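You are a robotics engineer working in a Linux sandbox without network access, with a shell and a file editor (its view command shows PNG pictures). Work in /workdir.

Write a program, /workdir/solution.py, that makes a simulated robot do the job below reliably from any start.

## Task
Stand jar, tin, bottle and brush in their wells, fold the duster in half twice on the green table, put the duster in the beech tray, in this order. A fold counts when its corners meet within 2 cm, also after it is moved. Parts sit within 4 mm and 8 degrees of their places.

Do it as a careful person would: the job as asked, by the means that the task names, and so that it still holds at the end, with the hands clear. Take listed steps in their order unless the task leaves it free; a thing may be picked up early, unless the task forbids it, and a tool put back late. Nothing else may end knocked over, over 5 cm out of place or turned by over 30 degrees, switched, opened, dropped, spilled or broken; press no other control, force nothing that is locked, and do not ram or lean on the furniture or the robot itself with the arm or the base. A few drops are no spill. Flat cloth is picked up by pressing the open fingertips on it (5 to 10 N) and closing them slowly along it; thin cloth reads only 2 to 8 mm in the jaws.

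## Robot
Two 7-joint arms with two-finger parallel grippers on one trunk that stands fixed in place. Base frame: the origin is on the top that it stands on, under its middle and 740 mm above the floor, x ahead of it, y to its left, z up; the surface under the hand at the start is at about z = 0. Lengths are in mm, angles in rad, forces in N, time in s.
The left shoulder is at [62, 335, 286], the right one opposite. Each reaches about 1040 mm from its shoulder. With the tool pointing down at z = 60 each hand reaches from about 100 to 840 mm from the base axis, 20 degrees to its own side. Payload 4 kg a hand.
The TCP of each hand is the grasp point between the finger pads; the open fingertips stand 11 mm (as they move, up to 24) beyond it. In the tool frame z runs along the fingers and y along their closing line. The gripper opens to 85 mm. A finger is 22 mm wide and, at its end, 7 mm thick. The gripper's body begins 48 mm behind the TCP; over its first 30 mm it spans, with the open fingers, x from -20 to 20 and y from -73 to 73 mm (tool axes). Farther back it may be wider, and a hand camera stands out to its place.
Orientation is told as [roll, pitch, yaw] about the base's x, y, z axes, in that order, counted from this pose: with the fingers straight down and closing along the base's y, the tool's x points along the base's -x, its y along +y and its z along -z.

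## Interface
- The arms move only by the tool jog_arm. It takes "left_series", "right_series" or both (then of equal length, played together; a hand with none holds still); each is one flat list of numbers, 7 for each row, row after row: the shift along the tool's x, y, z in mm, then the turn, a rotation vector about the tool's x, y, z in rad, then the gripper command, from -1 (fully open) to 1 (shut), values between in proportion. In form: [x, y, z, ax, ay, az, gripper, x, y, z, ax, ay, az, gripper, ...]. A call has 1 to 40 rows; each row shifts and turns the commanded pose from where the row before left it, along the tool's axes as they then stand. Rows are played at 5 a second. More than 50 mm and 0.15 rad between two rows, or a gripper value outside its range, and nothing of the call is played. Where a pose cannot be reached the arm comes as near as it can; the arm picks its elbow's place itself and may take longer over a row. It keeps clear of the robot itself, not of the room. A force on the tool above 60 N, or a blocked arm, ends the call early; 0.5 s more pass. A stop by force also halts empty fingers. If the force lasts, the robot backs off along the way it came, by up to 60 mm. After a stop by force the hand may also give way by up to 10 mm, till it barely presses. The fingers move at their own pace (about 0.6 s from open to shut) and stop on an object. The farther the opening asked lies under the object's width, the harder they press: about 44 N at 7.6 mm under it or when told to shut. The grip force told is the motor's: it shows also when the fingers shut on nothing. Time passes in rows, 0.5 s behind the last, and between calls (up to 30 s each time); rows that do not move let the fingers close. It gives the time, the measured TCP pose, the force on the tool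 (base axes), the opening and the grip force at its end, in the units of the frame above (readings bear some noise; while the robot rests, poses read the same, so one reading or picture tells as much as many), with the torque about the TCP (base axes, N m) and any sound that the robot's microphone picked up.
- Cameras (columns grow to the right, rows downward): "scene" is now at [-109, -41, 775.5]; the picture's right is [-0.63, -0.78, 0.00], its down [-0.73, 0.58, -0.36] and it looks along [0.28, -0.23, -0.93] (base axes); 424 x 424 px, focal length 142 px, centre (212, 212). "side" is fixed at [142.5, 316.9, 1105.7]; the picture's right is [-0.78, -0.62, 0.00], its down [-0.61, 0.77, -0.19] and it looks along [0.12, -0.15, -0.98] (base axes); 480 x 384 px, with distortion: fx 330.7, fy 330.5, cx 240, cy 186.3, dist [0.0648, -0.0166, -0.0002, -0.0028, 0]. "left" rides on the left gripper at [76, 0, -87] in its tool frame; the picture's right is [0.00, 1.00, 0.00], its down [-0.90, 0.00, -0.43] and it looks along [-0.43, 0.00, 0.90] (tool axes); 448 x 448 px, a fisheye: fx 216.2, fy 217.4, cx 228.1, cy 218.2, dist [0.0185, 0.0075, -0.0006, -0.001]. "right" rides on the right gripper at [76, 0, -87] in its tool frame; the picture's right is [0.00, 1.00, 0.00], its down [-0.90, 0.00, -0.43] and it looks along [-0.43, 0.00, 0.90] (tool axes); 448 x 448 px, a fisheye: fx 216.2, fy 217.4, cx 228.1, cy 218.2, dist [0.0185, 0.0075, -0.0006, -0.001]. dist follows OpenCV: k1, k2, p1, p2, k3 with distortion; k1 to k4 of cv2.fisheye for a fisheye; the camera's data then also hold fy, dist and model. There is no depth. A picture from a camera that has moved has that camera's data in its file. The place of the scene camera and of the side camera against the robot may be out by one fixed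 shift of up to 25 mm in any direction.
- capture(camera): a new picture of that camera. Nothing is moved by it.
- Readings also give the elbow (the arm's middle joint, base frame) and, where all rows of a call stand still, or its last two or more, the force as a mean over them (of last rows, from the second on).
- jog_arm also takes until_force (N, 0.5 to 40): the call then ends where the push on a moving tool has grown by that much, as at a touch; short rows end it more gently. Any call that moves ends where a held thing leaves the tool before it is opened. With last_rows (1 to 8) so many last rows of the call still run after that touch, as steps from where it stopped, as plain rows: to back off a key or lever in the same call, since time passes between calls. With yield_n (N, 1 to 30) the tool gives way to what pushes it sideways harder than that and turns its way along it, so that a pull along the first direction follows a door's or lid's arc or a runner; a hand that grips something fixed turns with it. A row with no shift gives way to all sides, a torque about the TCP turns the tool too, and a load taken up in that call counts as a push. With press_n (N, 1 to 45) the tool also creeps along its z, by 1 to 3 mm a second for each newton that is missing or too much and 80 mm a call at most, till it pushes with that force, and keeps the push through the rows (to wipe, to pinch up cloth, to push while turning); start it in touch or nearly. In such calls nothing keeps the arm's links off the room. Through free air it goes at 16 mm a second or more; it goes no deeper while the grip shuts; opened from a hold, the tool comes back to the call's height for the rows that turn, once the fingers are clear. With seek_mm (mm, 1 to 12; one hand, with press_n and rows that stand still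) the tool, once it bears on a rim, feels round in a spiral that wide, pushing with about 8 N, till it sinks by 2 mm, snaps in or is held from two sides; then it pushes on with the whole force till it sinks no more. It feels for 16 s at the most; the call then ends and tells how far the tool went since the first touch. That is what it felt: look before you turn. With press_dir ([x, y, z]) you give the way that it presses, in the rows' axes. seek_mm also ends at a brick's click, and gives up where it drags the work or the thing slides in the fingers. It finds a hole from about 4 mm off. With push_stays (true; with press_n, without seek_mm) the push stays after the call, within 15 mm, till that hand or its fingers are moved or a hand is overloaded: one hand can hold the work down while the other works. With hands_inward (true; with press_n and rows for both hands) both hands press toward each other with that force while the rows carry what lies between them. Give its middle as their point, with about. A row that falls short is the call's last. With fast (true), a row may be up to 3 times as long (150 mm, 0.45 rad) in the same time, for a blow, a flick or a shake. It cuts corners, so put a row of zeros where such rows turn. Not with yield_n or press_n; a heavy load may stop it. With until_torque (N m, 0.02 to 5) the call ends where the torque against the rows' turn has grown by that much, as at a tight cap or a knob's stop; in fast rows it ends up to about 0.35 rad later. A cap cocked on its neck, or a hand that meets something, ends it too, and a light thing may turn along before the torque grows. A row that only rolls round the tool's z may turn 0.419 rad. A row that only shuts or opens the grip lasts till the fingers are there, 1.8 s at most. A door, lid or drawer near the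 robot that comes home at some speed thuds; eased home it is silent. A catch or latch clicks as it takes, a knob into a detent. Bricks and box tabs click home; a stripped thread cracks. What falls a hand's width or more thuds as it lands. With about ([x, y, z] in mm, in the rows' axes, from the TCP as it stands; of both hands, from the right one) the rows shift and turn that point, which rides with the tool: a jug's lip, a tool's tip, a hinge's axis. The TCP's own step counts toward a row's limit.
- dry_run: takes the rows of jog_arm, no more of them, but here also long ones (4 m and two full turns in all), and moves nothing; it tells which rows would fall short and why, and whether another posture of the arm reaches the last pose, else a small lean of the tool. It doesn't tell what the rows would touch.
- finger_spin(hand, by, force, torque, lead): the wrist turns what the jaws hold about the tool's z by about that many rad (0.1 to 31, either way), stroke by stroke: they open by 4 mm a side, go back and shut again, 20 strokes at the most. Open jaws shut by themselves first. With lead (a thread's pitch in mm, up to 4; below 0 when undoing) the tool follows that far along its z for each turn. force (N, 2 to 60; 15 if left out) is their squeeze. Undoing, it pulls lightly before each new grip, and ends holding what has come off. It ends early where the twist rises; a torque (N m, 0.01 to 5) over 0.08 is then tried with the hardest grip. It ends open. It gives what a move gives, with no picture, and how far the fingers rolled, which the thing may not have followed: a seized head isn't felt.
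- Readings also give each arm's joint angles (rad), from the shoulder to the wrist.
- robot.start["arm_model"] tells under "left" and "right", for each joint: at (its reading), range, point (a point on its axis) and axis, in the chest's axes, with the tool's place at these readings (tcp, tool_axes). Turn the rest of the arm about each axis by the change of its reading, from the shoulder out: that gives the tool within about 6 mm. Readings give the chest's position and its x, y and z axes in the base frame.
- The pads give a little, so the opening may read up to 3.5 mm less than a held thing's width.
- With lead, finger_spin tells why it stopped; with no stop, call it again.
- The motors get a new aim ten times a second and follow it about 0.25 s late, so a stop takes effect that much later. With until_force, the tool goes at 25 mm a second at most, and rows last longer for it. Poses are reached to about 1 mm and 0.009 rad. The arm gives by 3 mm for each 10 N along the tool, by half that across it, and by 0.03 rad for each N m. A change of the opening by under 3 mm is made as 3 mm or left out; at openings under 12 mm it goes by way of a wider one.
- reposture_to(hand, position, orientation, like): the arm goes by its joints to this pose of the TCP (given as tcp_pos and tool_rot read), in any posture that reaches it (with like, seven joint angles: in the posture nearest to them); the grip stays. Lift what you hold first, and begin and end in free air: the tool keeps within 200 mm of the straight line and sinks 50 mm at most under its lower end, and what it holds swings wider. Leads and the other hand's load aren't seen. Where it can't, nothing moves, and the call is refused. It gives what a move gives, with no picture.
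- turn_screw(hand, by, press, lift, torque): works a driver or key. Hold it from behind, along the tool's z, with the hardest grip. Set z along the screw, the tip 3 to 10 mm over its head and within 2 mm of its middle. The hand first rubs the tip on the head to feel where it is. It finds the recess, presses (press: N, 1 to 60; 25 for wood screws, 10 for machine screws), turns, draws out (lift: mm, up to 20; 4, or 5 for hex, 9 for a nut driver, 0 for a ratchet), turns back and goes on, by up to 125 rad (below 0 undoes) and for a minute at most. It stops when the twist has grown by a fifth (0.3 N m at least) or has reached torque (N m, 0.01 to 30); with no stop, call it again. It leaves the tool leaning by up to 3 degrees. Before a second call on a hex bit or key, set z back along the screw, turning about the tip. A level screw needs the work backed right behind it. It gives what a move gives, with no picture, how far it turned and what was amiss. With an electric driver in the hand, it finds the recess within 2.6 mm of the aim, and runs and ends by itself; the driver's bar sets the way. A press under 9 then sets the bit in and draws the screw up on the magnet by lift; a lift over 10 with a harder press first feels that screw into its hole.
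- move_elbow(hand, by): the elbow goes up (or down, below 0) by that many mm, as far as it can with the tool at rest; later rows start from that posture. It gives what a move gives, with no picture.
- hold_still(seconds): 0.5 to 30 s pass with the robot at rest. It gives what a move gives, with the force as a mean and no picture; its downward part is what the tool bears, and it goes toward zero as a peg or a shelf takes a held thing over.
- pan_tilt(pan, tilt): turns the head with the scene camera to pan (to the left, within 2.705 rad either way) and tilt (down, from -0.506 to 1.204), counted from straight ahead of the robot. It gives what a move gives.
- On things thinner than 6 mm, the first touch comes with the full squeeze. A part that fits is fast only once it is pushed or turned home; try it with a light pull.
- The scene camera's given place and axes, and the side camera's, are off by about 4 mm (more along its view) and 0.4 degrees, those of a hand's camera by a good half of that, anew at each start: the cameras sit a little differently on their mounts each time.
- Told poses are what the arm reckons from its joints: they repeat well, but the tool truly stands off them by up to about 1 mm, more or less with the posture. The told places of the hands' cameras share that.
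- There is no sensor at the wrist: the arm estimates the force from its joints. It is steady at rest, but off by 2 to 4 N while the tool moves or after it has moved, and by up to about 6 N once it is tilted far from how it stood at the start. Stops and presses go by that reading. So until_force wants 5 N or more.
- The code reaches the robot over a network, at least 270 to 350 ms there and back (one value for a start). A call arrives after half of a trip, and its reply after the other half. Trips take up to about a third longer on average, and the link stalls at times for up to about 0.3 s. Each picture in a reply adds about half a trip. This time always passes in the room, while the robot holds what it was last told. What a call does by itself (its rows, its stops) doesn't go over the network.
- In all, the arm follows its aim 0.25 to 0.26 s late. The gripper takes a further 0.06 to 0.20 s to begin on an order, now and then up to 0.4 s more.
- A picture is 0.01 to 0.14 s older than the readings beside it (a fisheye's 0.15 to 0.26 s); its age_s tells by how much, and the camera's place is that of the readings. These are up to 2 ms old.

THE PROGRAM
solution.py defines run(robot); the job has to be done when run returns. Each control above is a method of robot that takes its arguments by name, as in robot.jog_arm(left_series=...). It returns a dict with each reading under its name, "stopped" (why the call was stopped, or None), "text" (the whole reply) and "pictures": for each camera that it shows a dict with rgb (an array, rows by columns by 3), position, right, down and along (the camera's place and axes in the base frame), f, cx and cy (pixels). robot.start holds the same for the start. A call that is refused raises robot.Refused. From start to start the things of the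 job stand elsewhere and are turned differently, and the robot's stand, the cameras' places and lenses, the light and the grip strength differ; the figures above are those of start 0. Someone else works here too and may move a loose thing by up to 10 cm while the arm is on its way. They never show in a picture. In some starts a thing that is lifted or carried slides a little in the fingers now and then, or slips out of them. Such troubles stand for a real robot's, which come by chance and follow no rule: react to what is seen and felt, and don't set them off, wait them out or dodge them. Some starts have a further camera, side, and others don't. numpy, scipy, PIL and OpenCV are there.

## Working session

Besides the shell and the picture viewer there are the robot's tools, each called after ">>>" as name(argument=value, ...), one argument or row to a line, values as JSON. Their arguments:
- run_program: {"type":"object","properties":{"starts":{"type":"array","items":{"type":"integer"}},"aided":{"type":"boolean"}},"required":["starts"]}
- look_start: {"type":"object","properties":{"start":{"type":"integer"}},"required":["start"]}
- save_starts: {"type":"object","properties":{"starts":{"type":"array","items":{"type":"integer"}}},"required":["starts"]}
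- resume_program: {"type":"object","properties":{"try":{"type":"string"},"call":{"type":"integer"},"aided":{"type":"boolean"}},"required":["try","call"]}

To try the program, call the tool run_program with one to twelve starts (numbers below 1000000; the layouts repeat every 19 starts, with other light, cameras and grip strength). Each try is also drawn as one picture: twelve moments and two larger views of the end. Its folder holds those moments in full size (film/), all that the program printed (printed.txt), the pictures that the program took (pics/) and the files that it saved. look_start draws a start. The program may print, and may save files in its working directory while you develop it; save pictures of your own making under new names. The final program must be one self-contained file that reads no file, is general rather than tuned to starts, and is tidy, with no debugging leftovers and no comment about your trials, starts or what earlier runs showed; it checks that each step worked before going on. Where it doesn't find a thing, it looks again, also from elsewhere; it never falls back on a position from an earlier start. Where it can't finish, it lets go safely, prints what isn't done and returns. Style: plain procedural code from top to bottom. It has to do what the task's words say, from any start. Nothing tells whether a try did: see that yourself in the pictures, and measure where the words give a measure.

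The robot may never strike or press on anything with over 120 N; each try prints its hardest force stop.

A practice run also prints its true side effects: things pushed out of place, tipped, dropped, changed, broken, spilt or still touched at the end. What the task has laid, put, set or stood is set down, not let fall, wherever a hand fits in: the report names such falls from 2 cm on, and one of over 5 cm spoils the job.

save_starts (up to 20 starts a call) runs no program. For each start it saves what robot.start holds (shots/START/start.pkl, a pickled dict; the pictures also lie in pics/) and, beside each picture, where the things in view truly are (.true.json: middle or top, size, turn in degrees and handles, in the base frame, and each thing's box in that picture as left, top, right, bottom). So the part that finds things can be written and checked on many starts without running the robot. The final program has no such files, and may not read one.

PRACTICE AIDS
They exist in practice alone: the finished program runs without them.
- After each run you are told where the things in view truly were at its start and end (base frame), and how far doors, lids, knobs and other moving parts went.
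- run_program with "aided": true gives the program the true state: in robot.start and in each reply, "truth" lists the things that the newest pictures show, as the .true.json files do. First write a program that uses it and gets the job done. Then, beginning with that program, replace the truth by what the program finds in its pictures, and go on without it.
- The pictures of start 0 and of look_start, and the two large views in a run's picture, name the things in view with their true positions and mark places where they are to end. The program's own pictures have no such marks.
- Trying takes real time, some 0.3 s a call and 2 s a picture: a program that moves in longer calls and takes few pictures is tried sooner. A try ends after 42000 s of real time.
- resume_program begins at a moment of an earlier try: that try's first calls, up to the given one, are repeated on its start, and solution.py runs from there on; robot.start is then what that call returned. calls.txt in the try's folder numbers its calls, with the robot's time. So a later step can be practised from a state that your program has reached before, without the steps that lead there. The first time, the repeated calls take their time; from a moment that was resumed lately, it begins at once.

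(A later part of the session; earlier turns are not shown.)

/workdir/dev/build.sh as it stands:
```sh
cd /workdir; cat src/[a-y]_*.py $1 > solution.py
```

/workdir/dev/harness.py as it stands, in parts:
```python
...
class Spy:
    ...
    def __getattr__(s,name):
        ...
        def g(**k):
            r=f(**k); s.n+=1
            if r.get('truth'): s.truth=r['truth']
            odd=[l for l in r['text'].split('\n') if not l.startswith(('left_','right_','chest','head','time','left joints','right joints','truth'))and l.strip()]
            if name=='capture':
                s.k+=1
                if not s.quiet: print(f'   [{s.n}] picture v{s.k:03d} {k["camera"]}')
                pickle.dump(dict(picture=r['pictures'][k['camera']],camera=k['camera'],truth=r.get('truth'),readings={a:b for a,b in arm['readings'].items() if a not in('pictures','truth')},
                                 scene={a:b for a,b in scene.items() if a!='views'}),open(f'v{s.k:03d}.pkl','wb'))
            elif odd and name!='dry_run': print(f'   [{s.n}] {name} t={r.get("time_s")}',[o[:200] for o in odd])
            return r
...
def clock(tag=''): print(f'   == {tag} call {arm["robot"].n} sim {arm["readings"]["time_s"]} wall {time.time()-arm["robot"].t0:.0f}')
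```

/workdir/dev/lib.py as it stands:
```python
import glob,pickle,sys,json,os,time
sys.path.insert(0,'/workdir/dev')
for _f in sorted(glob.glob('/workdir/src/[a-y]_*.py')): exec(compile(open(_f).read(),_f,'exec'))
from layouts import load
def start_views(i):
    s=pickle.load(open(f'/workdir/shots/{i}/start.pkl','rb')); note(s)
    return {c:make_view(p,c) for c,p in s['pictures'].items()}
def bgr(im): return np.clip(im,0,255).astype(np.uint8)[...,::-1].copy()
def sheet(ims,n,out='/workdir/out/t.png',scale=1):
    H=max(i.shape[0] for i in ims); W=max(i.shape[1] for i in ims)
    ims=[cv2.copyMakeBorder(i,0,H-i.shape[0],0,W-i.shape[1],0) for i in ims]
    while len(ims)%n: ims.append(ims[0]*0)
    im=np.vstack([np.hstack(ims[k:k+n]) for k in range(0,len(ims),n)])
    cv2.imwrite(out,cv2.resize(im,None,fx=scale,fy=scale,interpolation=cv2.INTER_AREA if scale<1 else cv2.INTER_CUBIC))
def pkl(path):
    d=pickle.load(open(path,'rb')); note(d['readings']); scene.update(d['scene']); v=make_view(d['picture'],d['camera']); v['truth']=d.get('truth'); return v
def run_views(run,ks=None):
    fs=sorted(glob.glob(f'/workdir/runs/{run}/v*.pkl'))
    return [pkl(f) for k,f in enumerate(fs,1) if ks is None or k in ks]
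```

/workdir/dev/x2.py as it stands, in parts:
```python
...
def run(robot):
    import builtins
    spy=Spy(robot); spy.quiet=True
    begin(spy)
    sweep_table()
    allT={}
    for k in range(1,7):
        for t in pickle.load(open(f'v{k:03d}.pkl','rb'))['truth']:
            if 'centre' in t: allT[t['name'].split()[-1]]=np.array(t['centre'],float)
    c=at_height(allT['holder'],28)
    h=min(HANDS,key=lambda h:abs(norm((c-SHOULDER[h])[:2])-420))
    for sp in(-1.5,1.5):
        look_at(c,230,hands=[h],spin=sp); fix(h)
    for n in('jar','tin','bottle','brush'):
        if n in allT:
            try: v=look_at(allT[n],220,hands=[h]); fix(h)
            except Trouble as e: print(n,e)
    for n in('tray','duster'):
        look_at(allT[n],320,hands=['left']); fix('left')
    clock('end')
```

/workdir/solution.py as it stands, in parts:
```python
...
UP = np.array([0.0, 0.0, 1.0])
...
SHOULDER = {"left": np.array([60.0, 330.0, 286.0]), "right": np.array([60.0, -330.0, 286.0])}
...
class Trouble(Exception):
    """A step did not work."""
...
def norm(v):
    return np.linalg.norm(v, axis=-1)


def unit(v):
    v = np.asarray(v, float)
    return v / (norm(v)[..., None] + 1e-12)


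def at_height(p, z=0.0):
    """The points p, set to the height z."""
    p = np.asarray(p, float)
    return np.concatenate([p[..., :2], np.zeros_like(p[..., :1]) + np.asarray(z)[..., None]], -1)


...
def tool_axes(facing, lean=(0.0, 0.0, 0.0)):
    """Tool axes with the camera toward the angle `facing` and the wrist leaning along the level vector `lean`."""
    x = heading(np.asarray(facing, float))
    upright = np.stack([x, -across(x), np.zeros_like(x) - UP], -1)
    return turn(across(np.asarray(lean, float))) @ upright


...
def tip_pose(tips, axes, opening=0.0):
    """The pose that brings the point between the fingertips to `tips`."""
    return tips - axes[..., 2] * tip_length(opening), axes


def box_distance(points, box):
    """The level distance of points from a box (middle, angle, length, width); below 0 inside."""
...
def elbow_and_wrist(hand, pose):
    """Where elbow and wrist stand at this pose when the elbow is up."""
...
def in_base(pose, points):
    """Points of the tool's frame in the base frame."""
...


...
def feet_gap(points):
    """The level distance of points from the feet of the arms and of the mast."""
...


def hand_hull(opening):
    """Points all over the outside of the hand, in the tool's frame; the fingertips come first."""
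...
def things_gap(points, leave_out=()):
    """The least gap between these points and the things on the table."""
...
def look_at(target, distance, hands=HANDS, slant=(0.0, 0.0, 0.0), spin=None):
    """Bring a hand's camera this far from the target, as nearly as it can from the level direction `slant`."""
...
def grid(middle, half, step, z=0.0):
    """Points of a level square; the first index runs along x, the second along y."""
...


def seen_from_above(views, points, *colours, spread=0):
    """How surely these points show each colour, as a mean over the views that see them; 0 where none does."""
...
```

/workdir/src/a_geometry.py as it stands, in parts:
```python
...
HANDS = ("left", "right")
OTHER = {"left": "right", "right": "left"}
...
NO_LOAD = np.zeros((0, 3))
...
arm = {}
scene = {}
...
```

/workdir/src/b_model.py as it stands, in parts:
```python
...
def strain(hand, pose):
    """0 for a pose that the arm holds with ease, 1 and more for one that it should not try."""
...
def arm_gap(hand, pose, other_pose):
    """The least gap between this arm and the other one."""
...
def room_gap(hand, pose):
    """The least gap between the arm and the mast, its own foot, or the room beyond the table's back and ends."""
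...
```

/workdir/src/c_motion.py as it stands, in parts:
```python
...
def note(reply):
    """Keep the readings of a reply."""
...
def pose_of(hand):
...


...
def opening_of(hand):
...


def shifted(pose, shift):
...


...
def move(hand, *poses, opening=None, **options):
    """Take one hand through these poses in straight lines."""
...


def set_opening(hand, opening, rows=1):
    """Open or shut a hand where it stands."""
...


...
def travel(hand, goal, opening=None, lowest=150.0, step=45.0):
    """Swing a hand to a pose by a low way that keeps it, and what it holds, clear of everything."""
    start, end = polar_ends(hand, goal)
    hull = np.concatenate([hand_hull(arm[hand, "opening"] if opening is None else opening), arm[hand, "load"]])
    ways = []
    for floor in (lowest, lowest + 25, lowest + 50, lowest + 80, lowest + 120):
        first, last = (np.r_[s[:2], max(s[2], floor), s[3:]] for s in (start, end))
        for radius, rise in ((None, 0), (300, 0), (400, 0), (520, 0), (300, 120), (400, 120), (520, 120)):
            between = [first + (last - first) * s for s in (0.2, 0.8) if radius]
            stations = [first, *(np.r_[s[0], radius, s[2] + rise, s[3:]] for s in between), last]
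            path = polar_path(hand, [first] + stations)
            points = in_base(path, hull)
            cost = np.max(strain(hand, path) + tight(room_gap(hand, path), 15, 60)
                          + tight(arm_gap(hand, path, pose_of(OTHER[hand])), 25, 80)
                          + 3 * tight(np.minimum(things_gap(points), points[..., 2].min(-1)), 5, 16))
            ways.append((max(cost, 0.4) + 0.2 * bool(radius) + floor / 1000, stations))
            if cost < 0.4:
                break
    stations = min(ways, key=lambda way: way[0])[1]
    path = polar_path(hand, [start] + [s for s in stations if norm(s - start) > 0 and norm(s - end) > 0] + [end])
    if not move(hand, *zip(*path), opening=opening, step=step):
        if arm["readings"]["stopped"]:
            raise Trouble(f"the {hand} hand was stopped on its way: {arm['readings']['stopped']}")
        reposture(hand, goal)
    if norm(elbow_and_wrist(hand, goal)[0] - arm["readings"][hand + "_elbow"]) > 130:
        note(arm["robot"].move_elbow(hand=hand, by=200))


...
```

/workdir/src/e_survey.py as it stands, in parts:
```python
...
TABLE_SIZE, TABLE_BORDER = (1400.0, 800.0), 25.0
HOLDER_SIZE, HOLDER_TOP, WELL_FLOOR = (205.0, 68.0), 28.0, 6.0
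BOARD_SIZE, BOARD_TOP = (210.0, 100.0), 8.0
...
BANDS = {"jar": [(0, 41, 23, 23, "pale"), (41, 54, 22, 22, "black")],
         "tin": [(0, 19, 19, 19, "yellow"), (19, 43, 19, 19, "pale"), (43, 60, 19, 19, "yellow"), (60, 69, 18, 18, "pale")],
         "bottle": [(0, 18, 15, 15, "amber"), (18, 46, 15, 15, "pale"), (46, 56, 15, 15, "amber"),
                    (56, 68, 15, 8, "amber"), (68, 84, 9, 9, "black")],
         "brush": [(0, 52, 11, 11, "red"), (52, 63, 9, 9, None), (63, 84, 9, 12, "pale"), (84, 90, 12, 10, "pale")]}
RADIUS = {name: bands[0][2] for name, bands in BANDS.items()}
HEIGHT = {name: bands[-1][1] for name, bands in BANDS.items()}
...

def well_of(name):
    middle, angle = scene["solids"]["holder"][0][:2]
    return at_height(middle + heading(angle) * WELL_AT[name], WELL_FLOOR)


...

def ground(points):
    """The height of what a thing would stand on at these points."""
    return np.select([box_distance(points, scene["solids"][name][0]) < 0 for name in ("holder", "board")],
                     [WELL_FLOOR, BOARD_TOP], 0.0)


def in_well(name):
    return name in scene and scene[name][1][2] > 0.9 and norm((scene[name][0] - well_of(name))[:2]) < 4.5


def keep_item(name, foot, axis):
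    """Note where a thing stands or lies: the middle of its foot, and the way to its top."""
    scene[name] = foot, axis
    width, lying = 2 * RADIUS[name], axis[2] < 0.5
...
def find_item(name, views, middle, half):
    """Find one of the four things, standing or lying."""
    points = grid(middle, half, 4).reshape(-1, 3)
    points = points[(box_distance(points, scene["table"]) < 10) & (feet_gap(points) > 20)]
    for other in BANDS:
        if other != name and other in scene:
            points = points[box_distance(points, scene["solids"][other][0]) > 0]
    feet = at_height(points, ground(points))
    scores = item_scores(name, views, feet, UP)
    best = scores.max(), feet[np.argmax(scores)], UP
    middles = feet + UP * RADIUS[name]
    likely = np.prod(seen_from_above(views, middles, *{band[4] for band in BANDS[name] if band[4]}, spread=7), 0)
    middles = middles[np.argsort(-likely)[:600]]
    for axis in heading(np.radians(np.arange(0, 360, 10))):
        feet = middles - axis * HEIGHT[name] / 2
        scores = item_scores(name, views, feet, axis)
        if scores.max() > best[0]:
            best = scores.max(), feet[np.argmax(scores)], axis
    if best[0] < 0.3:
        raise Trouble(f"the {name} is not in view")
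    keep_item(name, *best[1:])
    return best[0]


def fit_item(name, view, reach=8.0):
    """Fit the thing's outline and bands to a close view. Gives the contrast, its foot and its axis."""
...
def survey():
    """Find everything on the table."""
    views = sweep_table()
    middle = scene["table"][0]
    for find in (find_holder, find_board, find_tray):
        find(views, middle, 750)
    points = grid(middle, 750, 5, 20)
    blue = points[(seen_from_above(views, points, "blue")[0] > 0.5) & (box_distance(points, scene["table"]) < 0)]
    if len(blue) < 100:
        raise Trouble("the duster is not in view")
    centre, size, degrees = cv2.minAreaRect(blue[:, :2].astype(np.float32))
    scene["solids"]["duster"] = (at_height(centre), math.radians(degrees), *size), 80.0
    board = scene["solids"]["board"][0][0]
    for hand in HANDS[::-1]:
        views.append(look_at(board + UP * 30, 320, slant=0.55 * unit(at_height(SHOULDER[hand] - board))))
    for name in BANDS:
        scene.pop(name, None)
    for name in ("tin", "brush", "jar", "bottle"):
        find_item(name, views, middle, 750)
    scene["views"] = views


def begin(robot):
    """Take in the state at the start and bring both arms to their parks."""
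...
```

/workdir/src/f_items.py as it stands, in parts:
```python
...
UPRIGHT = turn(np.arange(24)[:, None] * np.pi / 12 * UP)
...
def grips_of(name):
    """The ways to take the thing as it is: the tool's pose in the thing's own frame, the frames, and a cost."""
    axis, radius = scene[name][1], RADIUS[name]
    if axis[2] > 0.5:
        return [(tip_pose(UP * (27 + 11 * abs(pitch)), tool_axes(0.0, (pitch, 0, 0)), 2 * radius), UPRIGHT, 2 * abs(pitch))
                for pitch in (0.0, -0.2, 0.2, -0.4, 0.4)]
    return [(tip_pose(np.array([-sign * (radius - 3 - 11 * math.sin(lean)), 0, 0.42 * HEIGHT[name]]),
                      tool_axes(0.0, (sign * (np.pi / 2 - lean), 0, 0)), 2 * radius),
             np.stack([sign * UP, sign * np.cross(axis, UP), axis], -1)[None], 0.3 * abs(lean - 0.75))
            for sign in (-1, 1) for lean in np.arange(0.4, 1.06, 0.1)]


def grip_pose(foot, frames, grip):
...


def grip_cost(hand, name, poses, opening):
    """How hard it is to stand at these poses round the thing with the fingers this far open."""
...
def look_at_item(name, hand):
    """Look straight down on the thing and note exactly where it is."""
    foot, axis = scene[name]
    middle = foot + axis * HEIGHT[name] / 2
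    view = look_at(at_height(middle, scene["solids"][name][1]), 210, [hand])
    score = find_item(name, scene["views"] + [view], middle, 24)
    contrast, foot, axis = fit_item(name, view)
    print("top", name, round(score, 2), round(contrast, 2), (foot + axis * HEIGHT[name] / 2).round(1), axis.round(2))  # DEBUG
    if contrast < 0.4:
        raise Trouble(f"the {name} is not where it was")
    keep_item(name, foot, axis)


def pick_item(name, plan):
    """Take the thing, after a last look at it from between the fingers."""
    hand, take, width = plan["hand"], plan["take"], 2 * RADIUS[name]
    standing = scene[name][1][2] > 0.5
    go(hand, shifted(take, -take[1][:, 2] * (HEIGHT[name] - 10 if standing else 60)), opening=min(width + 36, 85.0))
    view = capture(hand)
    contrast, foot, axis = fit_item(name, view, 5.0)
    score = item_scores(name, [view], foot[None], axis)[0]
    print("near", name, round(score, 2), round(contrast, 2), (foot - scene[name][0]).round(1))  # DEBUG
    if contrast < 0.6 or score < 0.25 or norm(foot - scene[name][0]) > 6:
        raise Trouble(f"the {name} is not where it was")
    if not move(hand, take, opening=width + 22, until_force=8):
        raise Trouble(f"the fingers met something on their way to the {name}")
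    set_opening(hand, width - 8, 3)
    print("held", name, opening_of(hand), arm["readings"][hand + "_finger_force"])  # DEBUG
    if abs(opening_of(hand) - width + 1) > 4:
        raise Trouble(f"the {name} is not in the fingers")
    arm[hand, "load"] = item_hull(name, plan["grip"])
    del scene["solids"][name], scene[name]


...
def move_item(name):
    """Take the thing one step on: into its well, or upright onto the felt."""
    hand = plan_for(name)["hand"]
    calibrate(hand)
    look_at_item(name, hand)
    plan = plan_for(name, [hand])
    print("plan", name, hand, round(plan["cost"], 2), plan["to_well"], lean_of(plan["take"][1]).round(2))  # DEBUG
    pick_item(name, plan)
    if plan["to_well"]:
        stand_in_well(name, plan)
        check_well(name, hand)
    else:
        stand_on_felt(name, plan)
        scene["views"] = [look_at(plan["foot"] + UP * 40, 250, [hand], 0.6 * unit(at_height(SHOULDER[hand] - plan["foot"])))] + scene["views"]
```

>>> run_program(
  starts=[19,22,23,26],
  aided=true,
)

```text
start 19: the program ran to its end; ended at 220 s after 91 calls; force stops 0; side effects: none; picture: runs/025_start19/film.png
truly, at the start (base frame, mm): oak holder middle [177.0, 73.0, 14.0], turned -39.0 degrees; beeswax jar middle [340.0, -3.0, 27.0], turned 108.0 degrees; polish tin middle [149.0, -131.0, 43.0], turned -45.0 degrees; oil bottle middle [254.0, -228.0, 15.0], turned -135.0 degrees; stubby brush middle [270.0, -52.0, 53.0], turned 96.0 degrees; duster middle [434.0, 460.0, 25.0], its own corners [[390.0, 485.0, 1.0], [495.0, 543.0, 7.0], [527.0, 482.0, 1.0], [379.0, 440.0, 1.0]], 17% lying open; green table top [88.0, 138.0, 0.0], turned 45.0 degrees; beech tray top [647.0, 341.0, 4.0], turned 63.0 degrees; polish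 board middle [230.0, -117.0, 4.0], turned 45.0 degrees; beech tray middle [647.0, 341.0, 13.0], turned 63.0 degrees
truly, at the end (base frame, mm): oak holder middle [177.0, 73.0, 14.0], turned -39.0 degrees; beeswax jar middle [379.0, -7.0, 27.0], turned 78.0 degrees; polish tin middle [167.0, 81.0, 43.0], turned -24.0 degrees; oil bottle middle [305.0, 119.0, 42.0], turned 81.0 degrees; stubby brush middle [270.0, -52.0, 53.0], turned 96.0 degrees; duster middle [434.0, 460.0, 25.0], its own corners [[390.0, 485.0, 1.0], [495.0, 543.0, 7.0], [527.0, 482.0, 1.0], [379.0, 440.0, 1.0]], 17% lying open; green table top [88.0, 138.0, 0.0], turned 45.0 degrees; beech tray top [647.0, 341.0, 4.0], turned 63.0 degrees; polish board middle [230.0, -117.0, 4.0], turned 45.0 degrees
   [15] move_elbow t=52.5 ['right hand out of reach, approached as far as the arm can: row 1']
{'jar': ([340.0, -2.0, 0.0], [0.0, 0.0, 1.0]), 'tin': ([148.0, -134.0, 0.0], [0.0, 0.0, 1.0]), 'bottle': ([224.0, -195.0, 15.0], [0.8, -0.6, 0.0]), 'brush': ([268.0, -50.0, 8.0], [0.0, 0.0, 1.0])}
   == survey call 16 sim 52.5 wall 56
holder 1.84 [-2.9 -2.   1. ]
holder 1.89 [6.1 1.3 0.9]
mount left [ -3.1  -0.6   1.  177.   73.1]
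top jar 0.84 0.86 [339.8  -4.8  27. ] [0. 0. 1.]
plan jar left -0.04 False [-0. -0.  0.]
near jar 0.86 1.36 [-0.4  1.6  0. ]
held jar 46.0 35.2
   [29] jog_arm t=94.3 ["stopped in row 1 (left hand): the force on the tool changed by as much as was asked; the commanded pose now lies on the row's line, as far along as the tool got"]
stood 0.5
top jar 0.54 0.87 [380.6  -6.2  27. ] [0. 0. 1.]
plan jar left -0.08 False [-0. -0.  0.]
near jar 0.73 1.4 [-1.2  2.1  0. ]
held jar 46.0 35.1
   [41] jog_arm t=112.8 ["stopped in row 1 (left hand): the force on the tool changed by as much as was asked; the commanded pose now lies on the row's line, as far along as the tool got"]
stood 0.9
top jar 0.62 0.93 [379.6  -7.7  27. ] [0. 0. 1.]
plan jar left -0.08 False [-0. -0.  0.]
near jar 0.68 1.42 [-1.   1.8  0. ]
held jar 46.0 35.4
   [53] jog_arm t=131.2 ["stopped in row 1 (left hand): the force on the tool changed by as much as was asked; the commanded pose now lies on the row's line, as far along as the tool got"]
stood 0.7
top tin 0.75 1.3 [ 147.9 -129.8   34.5] [0. 0. 1.]
plan tin left 0.92 True [ 0.1  -0.17  0.  ]
near tin 0.95 1.11 [-2.6  5.4  0. ]
held tin 38.0 34.9
over tin 1.33 [-0.4 -0.1 28. ]
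down 1.7 [0.6, 0.0, 1.9]
holder 1.85 [-0.2  0.  -0.1]
well tin 1.41 [ 0.8 -1.   0. ]
holder 1.86 [-0.4  1.  -4.7]
holder 1.86 [ 0.4 -2.8 -4.7]
mount right [  0.6   1.4  -4.7 177.   72.7]
top bottle 0.76 1.06 [ 254.9 -229.    15. ] [ 0.72 -0.69  0.  ]
plan bottle right 0.22 False [ 0.51 -0.48  0.  ]
near bottle 0.57 1.37 [-1.3  1.8  0. ]
held bottle 29.6 34.8
   [83] move_elbow t=205.8 ['right hand out of reach, approached as far as the arm can: row 1']
   [84] jog_arm t=208.0 ["stopped in row 1 (right hand): the force on the tool changed by as much as was asked; the commanded pose now lies on the row's line, as far along as the tool got"]
stood 2.1
   [88] move_elbow t=216.2 ['right hand out of reach, approached as far as the arm can: row 1']
TROUBLE the bottle is not in view
   == end call 91 sim 219.1 wall 203

start 22: the program ran to its end; ended at 250 s after 97 calls; force stops 0; side effects: none; picture: runs/025_start22/film.png
truly, at the start (base frame, mm): oak holder middle [223.0, 172.0, 14.0], turned 42.0 degrees; beeswax jar middle [377.0, 208.0, 35.0], turned 90.0 degrees; polish tin middle [500.0, 174.0, 19.0], turned 90.0 degrees; oil bottle middle [436.0, 102.0, 50.0], turned -179.0 degrees; stubby brush middle [427.0, 220.0, 53.0], turned -1.0 degrees; duster middle [172.0, 727.0, 26.0], its own corners [[128.0, 743.0, 1.0], [207.0, 823.0, 6.0], [238.0, 785.0, 1.0], [129.0, 663.0, 1.0]], 18% lying open; green table top [115.0, 210.0, 0.0], turned 90.0 degrees; beech tray top [375.0, 719.0, 4.0], turned 107.0 degrees; polish board middle [395.0, 130.0, 4.0], turned 90.0 degrees; beech tray middle [375.0, 719.0, 13.0], turned 107.0 degrees
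truly, at the end (base frame, mm): oak holder middle [223.0, 172.0, 14.0], turned 42.0 degrees; beeswax jar middle [171.0, 126.0, 35.0], turned 103.0 degrees; polish tin middle [213.0, 163.0, 43.0], turned 107.0 degrees; oil bottle middle [249.0, 196.0, 50.0], turned 178.0 degrees; stubby brush middle [281.0, 225.0, 53.0], turned -20.0 degrees; duster middle [172.0, 727.0, 26.0], its own corners [[128.0, 743.0, 1.0], [207.0, 823.0, 6.0], [238.0, 785.0, 1.0], [129.0, 663.0, 1.0]], 18% lying open; green table top [115.0, 210.0, 0.0], turned 90.0 degrees; beech tray top [375.0, 719.0, 4.0], turned 107.0 degrees; polish board middle [395.0, 130.0, 4.0], turned 90.0 degrees
d by as much as was asked; the commanded pose now lies on the row's line, as far along as the tool got"]
down 7.7 [0.3, -0.8, 1.5]
holder 1.72 [-0.  -0.1  0.2]
well jar 1.31 [-0.5 -1.   0. ]
holder 1.73 [-1.7 -1.  -0.2]
holder 1.74 [ 3.8  3.2 -0.3]
mount left [-2.500e+00 -2.000e-01 -2.000e-01  2.241e+02  1.738e+02]
top tin 0.89 1.28 [500.8 174.6  19. ] [1. 0. 0.]
plan tin left 0.17 False [0.6 0.  0. ]
near tin 0.33 1.07 [0.3 1.  0. ]
held tin 37.6 36.9
   [50] jog_arm t=154.8 ["stopped in row 1 (left hand): the force on the tool changed by as much as was asked; the commanded pose now lies on the row's line, as far along as the tool got"]
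stood -0.2
top tin 0.58 1.93 [426.8 -65.7  34.5] [0. 0. 1.]
plan tin right -0.07 True [-0. -0.  0.]
near tin 0.89 1.56 [ 0.1 -0.5  0. ]
held tin 37.6 37.5
over tin 1.43 [ 0.  -0.6 28. ]
   [64] jog_arm t=187.5 ["stopped in row 2 (right hand): the force on the tool changed by as much as was asked; the commanded pose now lies on the row's line, as far along as the tool got"]
down 25.3 [0.5, 0.6, 1.5]
   [65] jog_arm t=191.0 ['the right tool went since the first touch: [-0.5, -1.5, -17.3]', 'stopped in row 3 (right hand): it sank and bears again, or is held from two sides; the commanded pose is now the measured one']
seek 7.8 [1.2, -0.1, 2.8]
holder 1.63 [ 0.  -0.5  0.4]
well tin 1.66 [-0. -1.  0.]
top bottle 0.75 1.31 [436.7 101.6  50. ] [0. 0. 1.]
plan bottle right 0.08 True [-0. -0.  0.]
near bottle 0.75 1.41 [-0.7 -0.7  0. ]
held bottle 29.6 29.8
over bottle 1.41 [-0.2 -0.3 28. ]
   [78] jog_arm t=216.4 ["stopped in row 2 (right hand): the force on the tool changed by as much as was asked; the commanded pose now lies on the row's line, as far along as the tool got"]
down 8.9 [0.6, -0.7, 1.1]
   [79] jog_arm t=218.0 ["stopped in row 1 (right hand): the force on the tool changed by as much as was asked; the commanded pose now lies on the row's line, as far along as the tool got"]
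holder 1.57 [-0.1 -0.5  1.1]
well bottle 1.27 [1.  0.1 0. ]
top brush 0.72 1.36 [426.  220.9  53. ] [0. 0. 1.]
plan brush right 0.1 True [-0. -0.  0.]
near brush 0.59 1.17 [ 1.7 -1.6  0. ]
held brush 21.6 37.1
over brush 1.31 [-0.9  0.6 28. ]
   [92] jog_arm t=242.5 ["stopped in row 2 (right hand): the force on the tool changed by as much as was asked; the commanded pose now lies on the row's line, as far along as the tool got"]
down 8.6 [0.4, 1.0, 0.8]
holder 1.36 [-0.1 -0.   0.6]
well brush 1.23 [1.  0.6 0. ]
   == end call 97 sim 249.5 wall 231

start 23: the program ran to its end; ended at 129 s after 44 calls; force stops 0; side effects: none; picture: runs/025_start23/film.png
truly, at the start (base frame, mm): oak holder middle [187.0, -29.0, 14.0], turned 81.0 degrees; beeswax jar middle [317.0, 249.0, 27.0], turned 160.0 degrees; polish tin middle [261.0, -27.0, 19.0], turned -89.0 degrees; oil bottle middle [365.0, 43.0, 50.0], turned -15.0 degrees; stubby brush middle [337.0, 142.0, 53.0], turned -23.0 degrees; duster middle [113.0, 668.0, 25.0], its own corners [[68.0, 668.0, 2.0], [97.0, 756.0, 5.0], [167.0, 745.0, 1.0], [87.0, 558.0, 11.0]], 19% lying open; green table top [65.0, 160.0, 0.0], turned 90.0 degrees; beech tray top [326.0, 701.0, 4.0], turned 74.0 degrees; polish board middle [345.0, 80.0, 4.0], turned 90.0 degrees; beech tray middle [326.0, 701.0, 13.0], turned 74.0 degrees
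truly, at the end (base frame, mm): oak holder middle [187.0, -29.0, 14.0], turned 81.0 degrees; beeswax jar middle [177.0, -99.0, 35.0], turned -118.0 degrees; polish tin middle [285.0, -22.0, 25.0], turned -33.0 degrees; oil bottle middle [365.0, 43.0, 50.0], turned -15.0 degrees; stubby brush middle [337.0, 142.0, 53.0], turned -23.0 degrees; duster middle [113.0, 668.0, 25.0], its own corners [[68.0, 668.0, 2.0], [97.0, 756.0, 5.0], [167.0, 745.0, 1.0], [87.0, 558.0, 11.0]], 19% lying open; green table top [65.0, 160.0, 0.0], turned 90.0 degrees; beech tray top [326.0, 701.0, 4.0], turned 74.0 degrees; polish board middle [345.0, 80.0, 4.0], turned 90.0 degrees; beech tray middle [326.0, 701.0, 13.0], turned 74.0 degrees
{'jar': ([316.0, 252.0, 0.0], [0.0, 0.0, 1.0]), 'tin': ([290.0, -28.0, 19.0], [-1.0, 0.0, 0.0]), 'bottle': ([368.0, 48.0, 8.0], [0.0, 0.0, 1.0]), 'brush': ([332.0, 144.0, 8.0], [0.0, 0.0, 1.0])}
   == survey call 19 sim 68.1 wall 70
holder 1.87 [ 2.5  2.8 -0.2]
   [23] move_elbow t=89.1 ['right hand out of reach, approached as far as the arm can: row 1']
holder 1.85 [ -0.3 -10.5  -0.1]
mount right [  1.9   4.9  -0.2 187.1 -27.4]
top jar 0.86 0.86 [317.3 248.8  27. ] [0. 0. 1.]
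plan jar right 0.35 True [ 0.2 -0.   0. ]
near jar 0.8 1.48 [-1.4 -0.3  0. ]
held jar 46.0 35.0
over jar 1.57 [ 0.1  0.2 28. ]
   [33] jog_arm t=109.4 ["stopped in row 2 (right hand): the force on the tool changed by as much as was asked; the commanded pose now lies on the row's line, as far along as the tool got"]
down 7.8 [-0.4, 0.2, -0.4]
holder 1.76 [-0.  -0.2 -0.7]
well jar 1.3 [ 0.5 -2.7  0. ]
top tin 0.88 1.54 [261.2 -26.5  19. ] [-1.   -0.01  0.  ]
plan tin right 0.21 False [-0.4  -0.01  0.  ]
near tin 0.73 1.22 [-3.  -0.4  0. ]
held tin 37.6 35.3
   [44] jog_arm t=129.1 ['stopped in row 5 (right hand): the held thing left the tool; the commanded pose is now the measured one']
TROUBLE the right hand was stopped on its way: stopped in row 5 (right hand): the held thing left the tool; the commanded pose is now the measured one
   == end call 44 sim 129.1 wall 121

start 26: the program ran to its end; ended at 125 s after 41 calls; force stops 0; side effects: none; picture: runs/025_start26/film.png
truly, at the start (base frame, mm): oak holder middle [109.0, 128.0, 14.0], turned -171.0 degrees; beeswax jar middle [309.0, 179.0, 27.0], turned -73.0 degrees; polish tin middle [390.0, -52.0, 19.0], turned -92.0 degrees; oil bottle middle [265.0, -71.0, 50.0], turned 40.0 degrees; stubby brush middle [318.0, 40.0, 53.0], turned 86.0 degrees; duster middle [62.0, 687.0, 24.0], its own corners [[11.0, 692.0, 1.0], [72.0, 765.0, 4.0], [138.0, 742.0, 3.0], [6.0, 599.0, 15.0]], 19% lying open; green table top [15.0, 110.0, 0.0], turned 90.0 degrees; beech tray top [280.0, 555.0, 4.0], turned 90.0 degrees; beech tray middle [280.0, 555.0, 13.0], turned 90.0 degrees; polish board middle [289.0, 24.0, 4.0], turned 86.0 degrees
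truly, at the end (base frame, mm): oak holder middle [108.0, 128.0, 14.0], turned -171.0 degrees; beeswax jar middle [176.0, 140.0, 35.0], turned 26.0 degrees; polish tin middle [390.0, -52.0, 19.0], turned -92.0 degrees; oil bottle middle [265.0, -71.0, 50.0], turned 40.0 degrees; stubby brush middle [318.0, 40.0, 53.0], turned 86.0 degrees; duster middle [62.0, 687.0, 24.0], its own corners [[11.0, 692.0, 1.0], [72.0, 765.0, 4.0], [138.0, 742.0, 3.0], [6.0, 599.0, 15.0]], 19% lying open; green table top [15.0, 110.0, 0.0], turned 90.0 degrees; beech tray top [280.0, 555.0, 4.0], turned 90.0 degrees; polish board middle [289.0, 24.0, 4.0], turned 86.0 degrees; beech tray middle [280.0, 555.0, 13.0], turned 90.0 degrees
{'jar': ([310.0, 178.0, 0.0], [0.0, 0.0, 1.0]), 'tin': ([360.0, -50.0, 19.0], [1.0, 0.0, 0.0]), 'bottle': ([266.0, -74.0, 8.0], [0.0, 0.0, 1.0]), 'brush': ([318.0, 38.0, 8.0], [0.0, 0.0, 1.0])}
   == survey call 19 sim 72.3 wall 75
holder 1.67 [-1.8 -0.5 -0.6]
   [23] move_elbow t=92.7 ['right hand out of reach, approached as far as the arm can: row 1']
holder 1.61 [-0.4 -0.1 -1. ]
mount right [-2.000e-01  1.000e-01 -8.000e-01  1.080e+02  1.283e+02]
top jar 0.93 0.62 [310.3 177.5  27. ] [0. 0. 1.]
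plan jar right -0.03 True [-0. -0.  0.]
near jar 0.92 1.27 [-2.1  1.7  0. ]
held jar 45.4 36.2
over jar 1.44 [ 0.2  0.9 28. ]
   [33] jog_arm t=111.9 ["stopped in row 2 (right hand): the force on the tool changed by as much as was asked; the commanded pose now lies on the row's line, as far along as the tool got"]
down 7.0 [-1.4, -0.9, 1.4]
holder 1.59 [-1.1 -0.1  0. ]
well jar 1.19 [ 0.7 -0.1  0. ]
top tin 0.88 1.13 [389.4 -51.7  19. ] [ 1.   -0.03  0.  ]
plan tin right 0.2 False [ 0.8  -0.02  0.  ]
near tin 0.21 1.0 [-0.4 -1.   0. ]
TROUBLE the tin is not where it was
   == end call 41 sim 124.6 wall 122
```

```bash
cd /workdir && tail -n 4 runs/025_start23/calls.txt | cut -c1-400; ls runs/025_start23/film; cat > /tmp/a.py <<'E'
exec(open('/workdir/dev/lib.py').read())
ims=[]
for r in('025_start23','025_start26'):
    for v in run_views(r)[-2:]: ims.append(bgr(v['rgb']*(0.7+0.3*v['free'][...,None])))
fs=sorted(glob.glob('runs/025_start23/film/*'))
for f in fs[-2:]: im=cv2.imread(f); ims.append(cv2.resize(im,(int(im.shape[1]*448/im.shape[0]),448)))
sheet(ims,3)
V=run_views('025_start19',range(1,11)); arm['left','load']=arm['right','load']=NO_LOAD
print(scene['park'])
g=grips_of('jar')[0][0]
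for h in HANDS:
    p=grip_pose(well_of('jar'),UPRIGHT,g)
    print(h,strain(h,p).min().round(2),room_gap(h,p).max().round(),arm_gap(h,p,scene['park'][OTHER[h]]).max().round(),grip_cost(h,'jar',p,58).min())
    p=grip_pose(scene['jar'][0],UPRIGHT,g); print(grip_cost(h,'jar',p,68).min())
E
python3 /tmp/a.py
```

```text
41 122.2 s capture
42 125.6 s jog_arm
43 127.4 s jog_arm
44 129.1 s jog_arm
00_0s.png
01_16s.png
02_22s.png
03_37s.png
04_57s.png
05_63s.png
06_81s.png
07_87s.png
08_101s.png
09_113s.png
10_122s.png
11_129s.png
{'left': (array([196.07883643, 597.36220802, 330.        ]), array([[ 0.45359612,  0.89120736,  0.        ],
       [ 0.89120736, -0.45359612,  0.        ],
       [ 0.        ,  0.        , -1.        ]])), 'right': (array([  51.24014331, -629.87208091,  330.        ]), array([[-0.02919952, -0.9995736 ,  0.        ],
       [-0.9995736 ,  0.02919952,  0.        ],
       [ 0.        ,  0.        , -1.        ]]))}
left 2.09 116.0 348.0 22.106433903180697
0.007513314198874666
right 0.0 109.0 117.0 20.004938600085893
0.00011234240669906217
```

View /workdir/out/t.png

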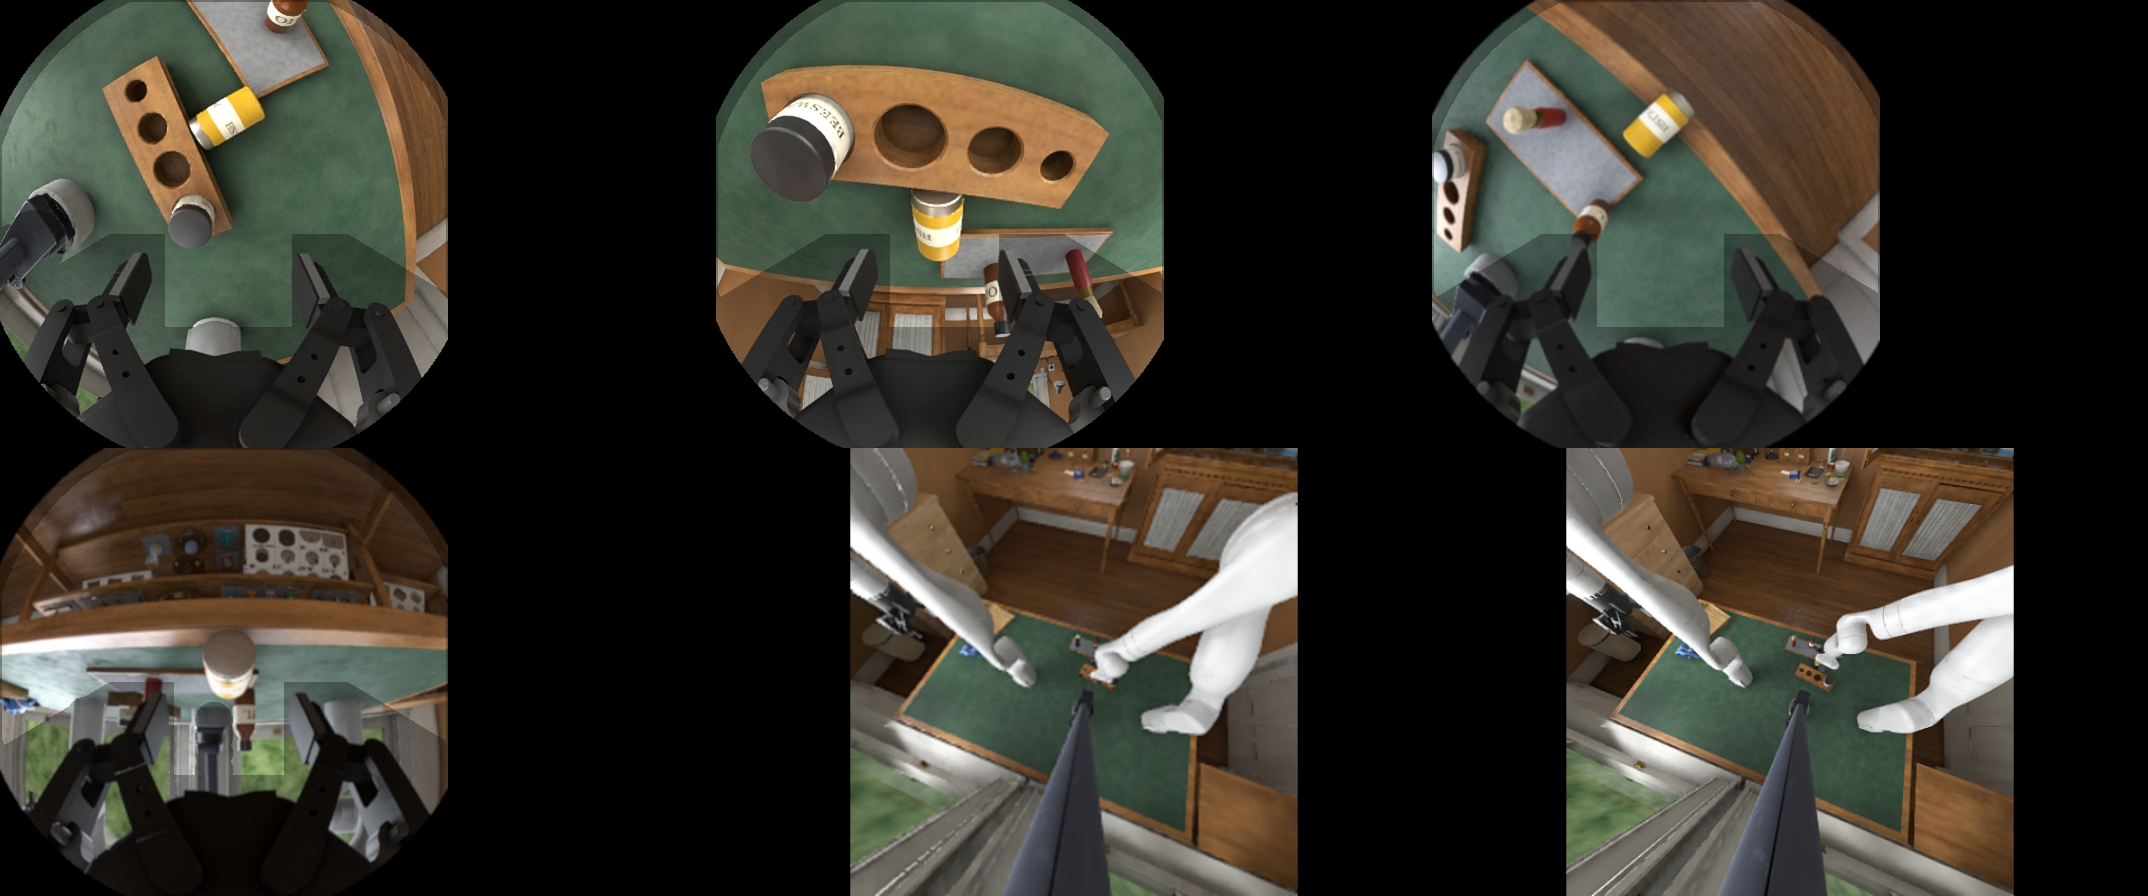

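```bash
cd /workdir && python3 - <<'E'
exec(open('/workdir/dev/lib.py').read())
run_views('025_start19',[9]); print(scene['solids']['duster'])
s=open('src/e_survey.py').read()
s=s.replace("28.0, 6.0","28.0, 8.0")
old=s[s.index("    points = grid(middle, 750, 5, 20)"):s.index('    board = scene["solids"]["board"]')]
s=s.replace(old,"    find_duster(views, middle, 750)\n")
s=s.replace('''def well_of(name):''','''def largest_part(mask):
    labels, count = ndimage.label(mask)
    return labels == 1 + np.argmax(np.bincount(labels.ravel(), minlength=count + 2)[1:])


def find_duster(views, middle, half):
    """Find the box that holds the duster: the largest blue patch on the table."""
    points = grid(middle, half, 5, 15)
    blue = (seen_from_above(views, points, "blue")[0] > 0.5) & (box_distance(points, scene["table"]) < 0)
    blue = largest_part(ndimage.binary_closing(blue & (feet_gap(points) > 5), iterations=3))
    if blue.sum() < 200:
        raise Trouble("the duster is not in view")
    centre, size, degrees = cv2.minAreaRect(points[blue][:, :2].astype(np.float32))
    scene["solids"]["duster"] = (at_height(centre), math.radians(degrees), *size), 80.0


def well_of(name):''')
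old=s[s.index("def ground("):s.index("def in_well")]
s=s.replace(old,'''def ground(points):
    """The height of what a thing would stand on at these points."""
    gaps = [box_distance(points, scene["solids"][name][0]) for name in ("holder", "board")]
    return np.select([gaps[0] < 0, gaps[1] < 6], [WELL_FLOOR, BOARD_TOP], 0.0)


def lying_foot(name, middles, axis):
    """The middle of the thing's foot when it lies along the axis with its middle over these points."""
    under = [BOARD_TOP * (box_distance(middles + axis * s * HEIGHT[name], scene["solids"]["board"][0]) < 0) for s in (-0.35, 0, 0.35)]
    return at_height(middles, np.maximum(under[1], (under[0] + under[2]) / 2) + RADIUS[name]) - axis * HEIGHT[name] / 2


''')
s=s.replace("        feet = middles - axis * HEIGHT[name] / 2\n","        feet = lying_foot(name, middles, axis)\n")
s=s.replace('''    for name in BANDS:
        scene.pop(name, None)
''','''    for name in BANDS:
        scene.pop(name, None)
''')
s=s.replace('''        find_item(name, views, middle, 750)
    scene["views"] = views
''','''        find_item(name, views, middle, 750)
        scene[name, "views"] = views
''')
open('src/e_survey.py','w').write(s)

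s=open('src/c_motion.py').read()
s=s.replace('''    if norm(elbow_and_wrist(hand, goal)[0] - arm["readings"][hand + "_elbow"]) > 130:
        note(arm["robot"].move_elbow(hand=hand, by=200))
''','''    raise_elbow(hand, 130)


def raise_elbow(hand, slack):
    """Bring the elbow back up if it has swung aside by more than `slack`."""
    stray = elbow_and_wrist(hand, pose_of(hand))[0] - arm["readings"][hand + "_elbow"]
    if norm(stray) > slack and stray[2] > 6:
        note(arm["robot"].move_elbow(hand=hand, by=float(stray[2])))
''')
open('src/c_motion.py','w').write(s)

s=open('src/f_items.py').read()
s=s.replace('scene["views"] + [view]','scene[name, "views"] + [view]')
s=s.replace('''        scene["views"] = [look_at(plan["foot"] + UP * 40, 250, [hand], 0.6 * unit(at_height(SHOULDER[hand] - plan["foot"])))] + scene["views"]
''','''        slant = 0.6 * unit(at_height(SHOULDER[hand] - plan["foot"]))
        scene[name, "views"] = [look_at(plan["foot"] + UP * 40, 250, [hand], slant)]


def free_hands():
    """Set down what the hands hold, open them and lift them clear."""
    for hand in HANDS:
        if arm[hand, "opening"] < 50 and opening_of(hand) > 0.5:
            if len(arm[hand, "load"]) and opening_of(hand) > arm[hand, "opening"] + 2.5:
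                points = in_base(pose_of(hand), np.concatenate([arm[hand, "load"], hand_hull(60)]))
                shifts = grid((0, 0), 160, 20).reshape(-1, 3)
                lowered = points - UP * points[:, 2].min() + shifts[:, None]
                clear = (things_gap(lowered) > 10) & (box_distance(lowered[:, 0], scene["table"]) < -50)
                move(hand, shifted(pose_of(hand), UP * max(0, 110 - points[:, 2].min())))
                move(hand, shifted(pose_of(hand), shifts[np.argmin(norm(shifts) + 1000 * ~clear)]))
            move(hand, shifted(pose_of(hand), -UP * max(pose_of(hand)[0][2] - 24, 0)), until_force=6)
        arm[hand, "load"] = NO_LOAD
        if arm[hand, "opening"] < 85:
            set_opening(hand, min(opening_of(hand) + 20, 85.0), 2)
        if pose_of(hand)[0][2] < 150:
            move(hand, (at_height(pose_of(hand)[0], 160), pose_of(hand)[1]))


def stand_in_wells():
    """Stand the four things in their wells, in their order."""
    failures = 0
    for _ in range(24):
        try:
            if not scene.get("surveyed"):
                survey()
                scene["surveyed"] = True
            waiting = [name for name in BANDS if not in_well(name)]
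            if not waiting:
                return
            move_item(waiting[0])
        except Trouble as trouble:
            failures, scene["surveyed"] = failures + 1, False
            print(f"Looking again: {trouble}.")
            free_hands()
            if failures > 8:
                break
    raise Trouble("not all four things could be stood in their wells")
''')
s=s.replace('''    return [(tip_pose(np.array([-sign * (radius - 3 - 11 * math.sin(lean)), 0, 0.42 * HEIGHT[name]]),
                      tool_axes(0.0, (sign * (np.pi / 2 - lean), 0, 0)), 2 * radius),
             np.stack([sign * UP, sign * np.cross(axis, UP), axis], -1)[None], 0.3 * abs(lean - 0.75))
            for sign in (-1, 1) for lean in np.arange(0.4, 1.06, 0.1)]''','''    return [(tip_pose(np.array([-sign * (radius - spare - 11 * math.sin(lean)), 0, 0.42 * HEIGHT[name]]),
                      tool_axes(0.0, (sign * (np.pi / 2 - lean), 0, 0)), 2 * radius),
             np.stack([sign * UP, sign * np.cross(axis, UP), axis], -1)[None], 0.3 * abs(lean - 0.75) + spare / 10 - 0.3)
            for sign in (-1, 1) for lean in np.arange(0.4, 1.06, 0.1) for spare in (3, 8, 11) if spare + 5 * lean < radius]''')
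s=s.replace('''    contrast, foot, axis = fit_item(name, view, 5.0)
    score''','''    contrast, foot, axis = fit_item(name, view)
    score''')
s=s.replace('''    if contrast < 0.6 or score < 0.25 or norm(foot - scene[name][0]) > 6:
        raise Trouble(f"the {name} is not where it was")
    if not move(hand, take, opening=width + 22, until_force=8):
        raise Trouble(f"the fingers met something on their way to the {name}")
''','''    if contrast + score < 1.1 or norm(foot - scene[name][0]) > (6.5 if standing else 10):
        raise Trouble(f"the {name} is not where it was")
    if not move(hand, take, opening=width + 22, until_force=8):
        if norm(pose_of(hand)[0] - take[0]) > 7:
            raise Trouble(f"the fingers met something on their way to the {name}")
        move(hand, shifted(pose_of(hand), UP * 2))
''')
open('src/f_items.py','w').write(s)
E
cat > dev/x3.py <<'E'
def run(robot):
    spy=Spy(robot); spy.quiet=True
    begin(spy)
    try: stand_in_wells()
    except Trouble as t: print('TROUBLE',t)
    clock('end')
E
python3 - <<'E'
s=open('/workdir/dev/harness.py').read()
s=s.replace("if a!='views'","if 'views' not in a")
s=s.replace("and l.strip()]","and l.strip() and 'as much as was asked' not in l and 'sank and bears' not in l]")
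s+='''
import builtins
_log=open('log.txt','w')
def print(*a,**k):
    """everything goes to log.txt; only marked lines to the console"""
    builtins.print(*a,file=_log,flush=True)
    if a and isinstance(a[0],str) and a[0].startswith(('Looking','TROUBLE','Not ','!')): builtins.print(*a)
'''
open('/workdir/dev/harness.py','w').write(s)
E
sh dev/build.sh "dev/harness.py dev/x3.py"; python3 -m py_compile solution.py
```

```text
((array([245. , 262.5,   0. ]), 0.7853981633974483, 710.642333984375, 109.6015396118164), 80.0)
```

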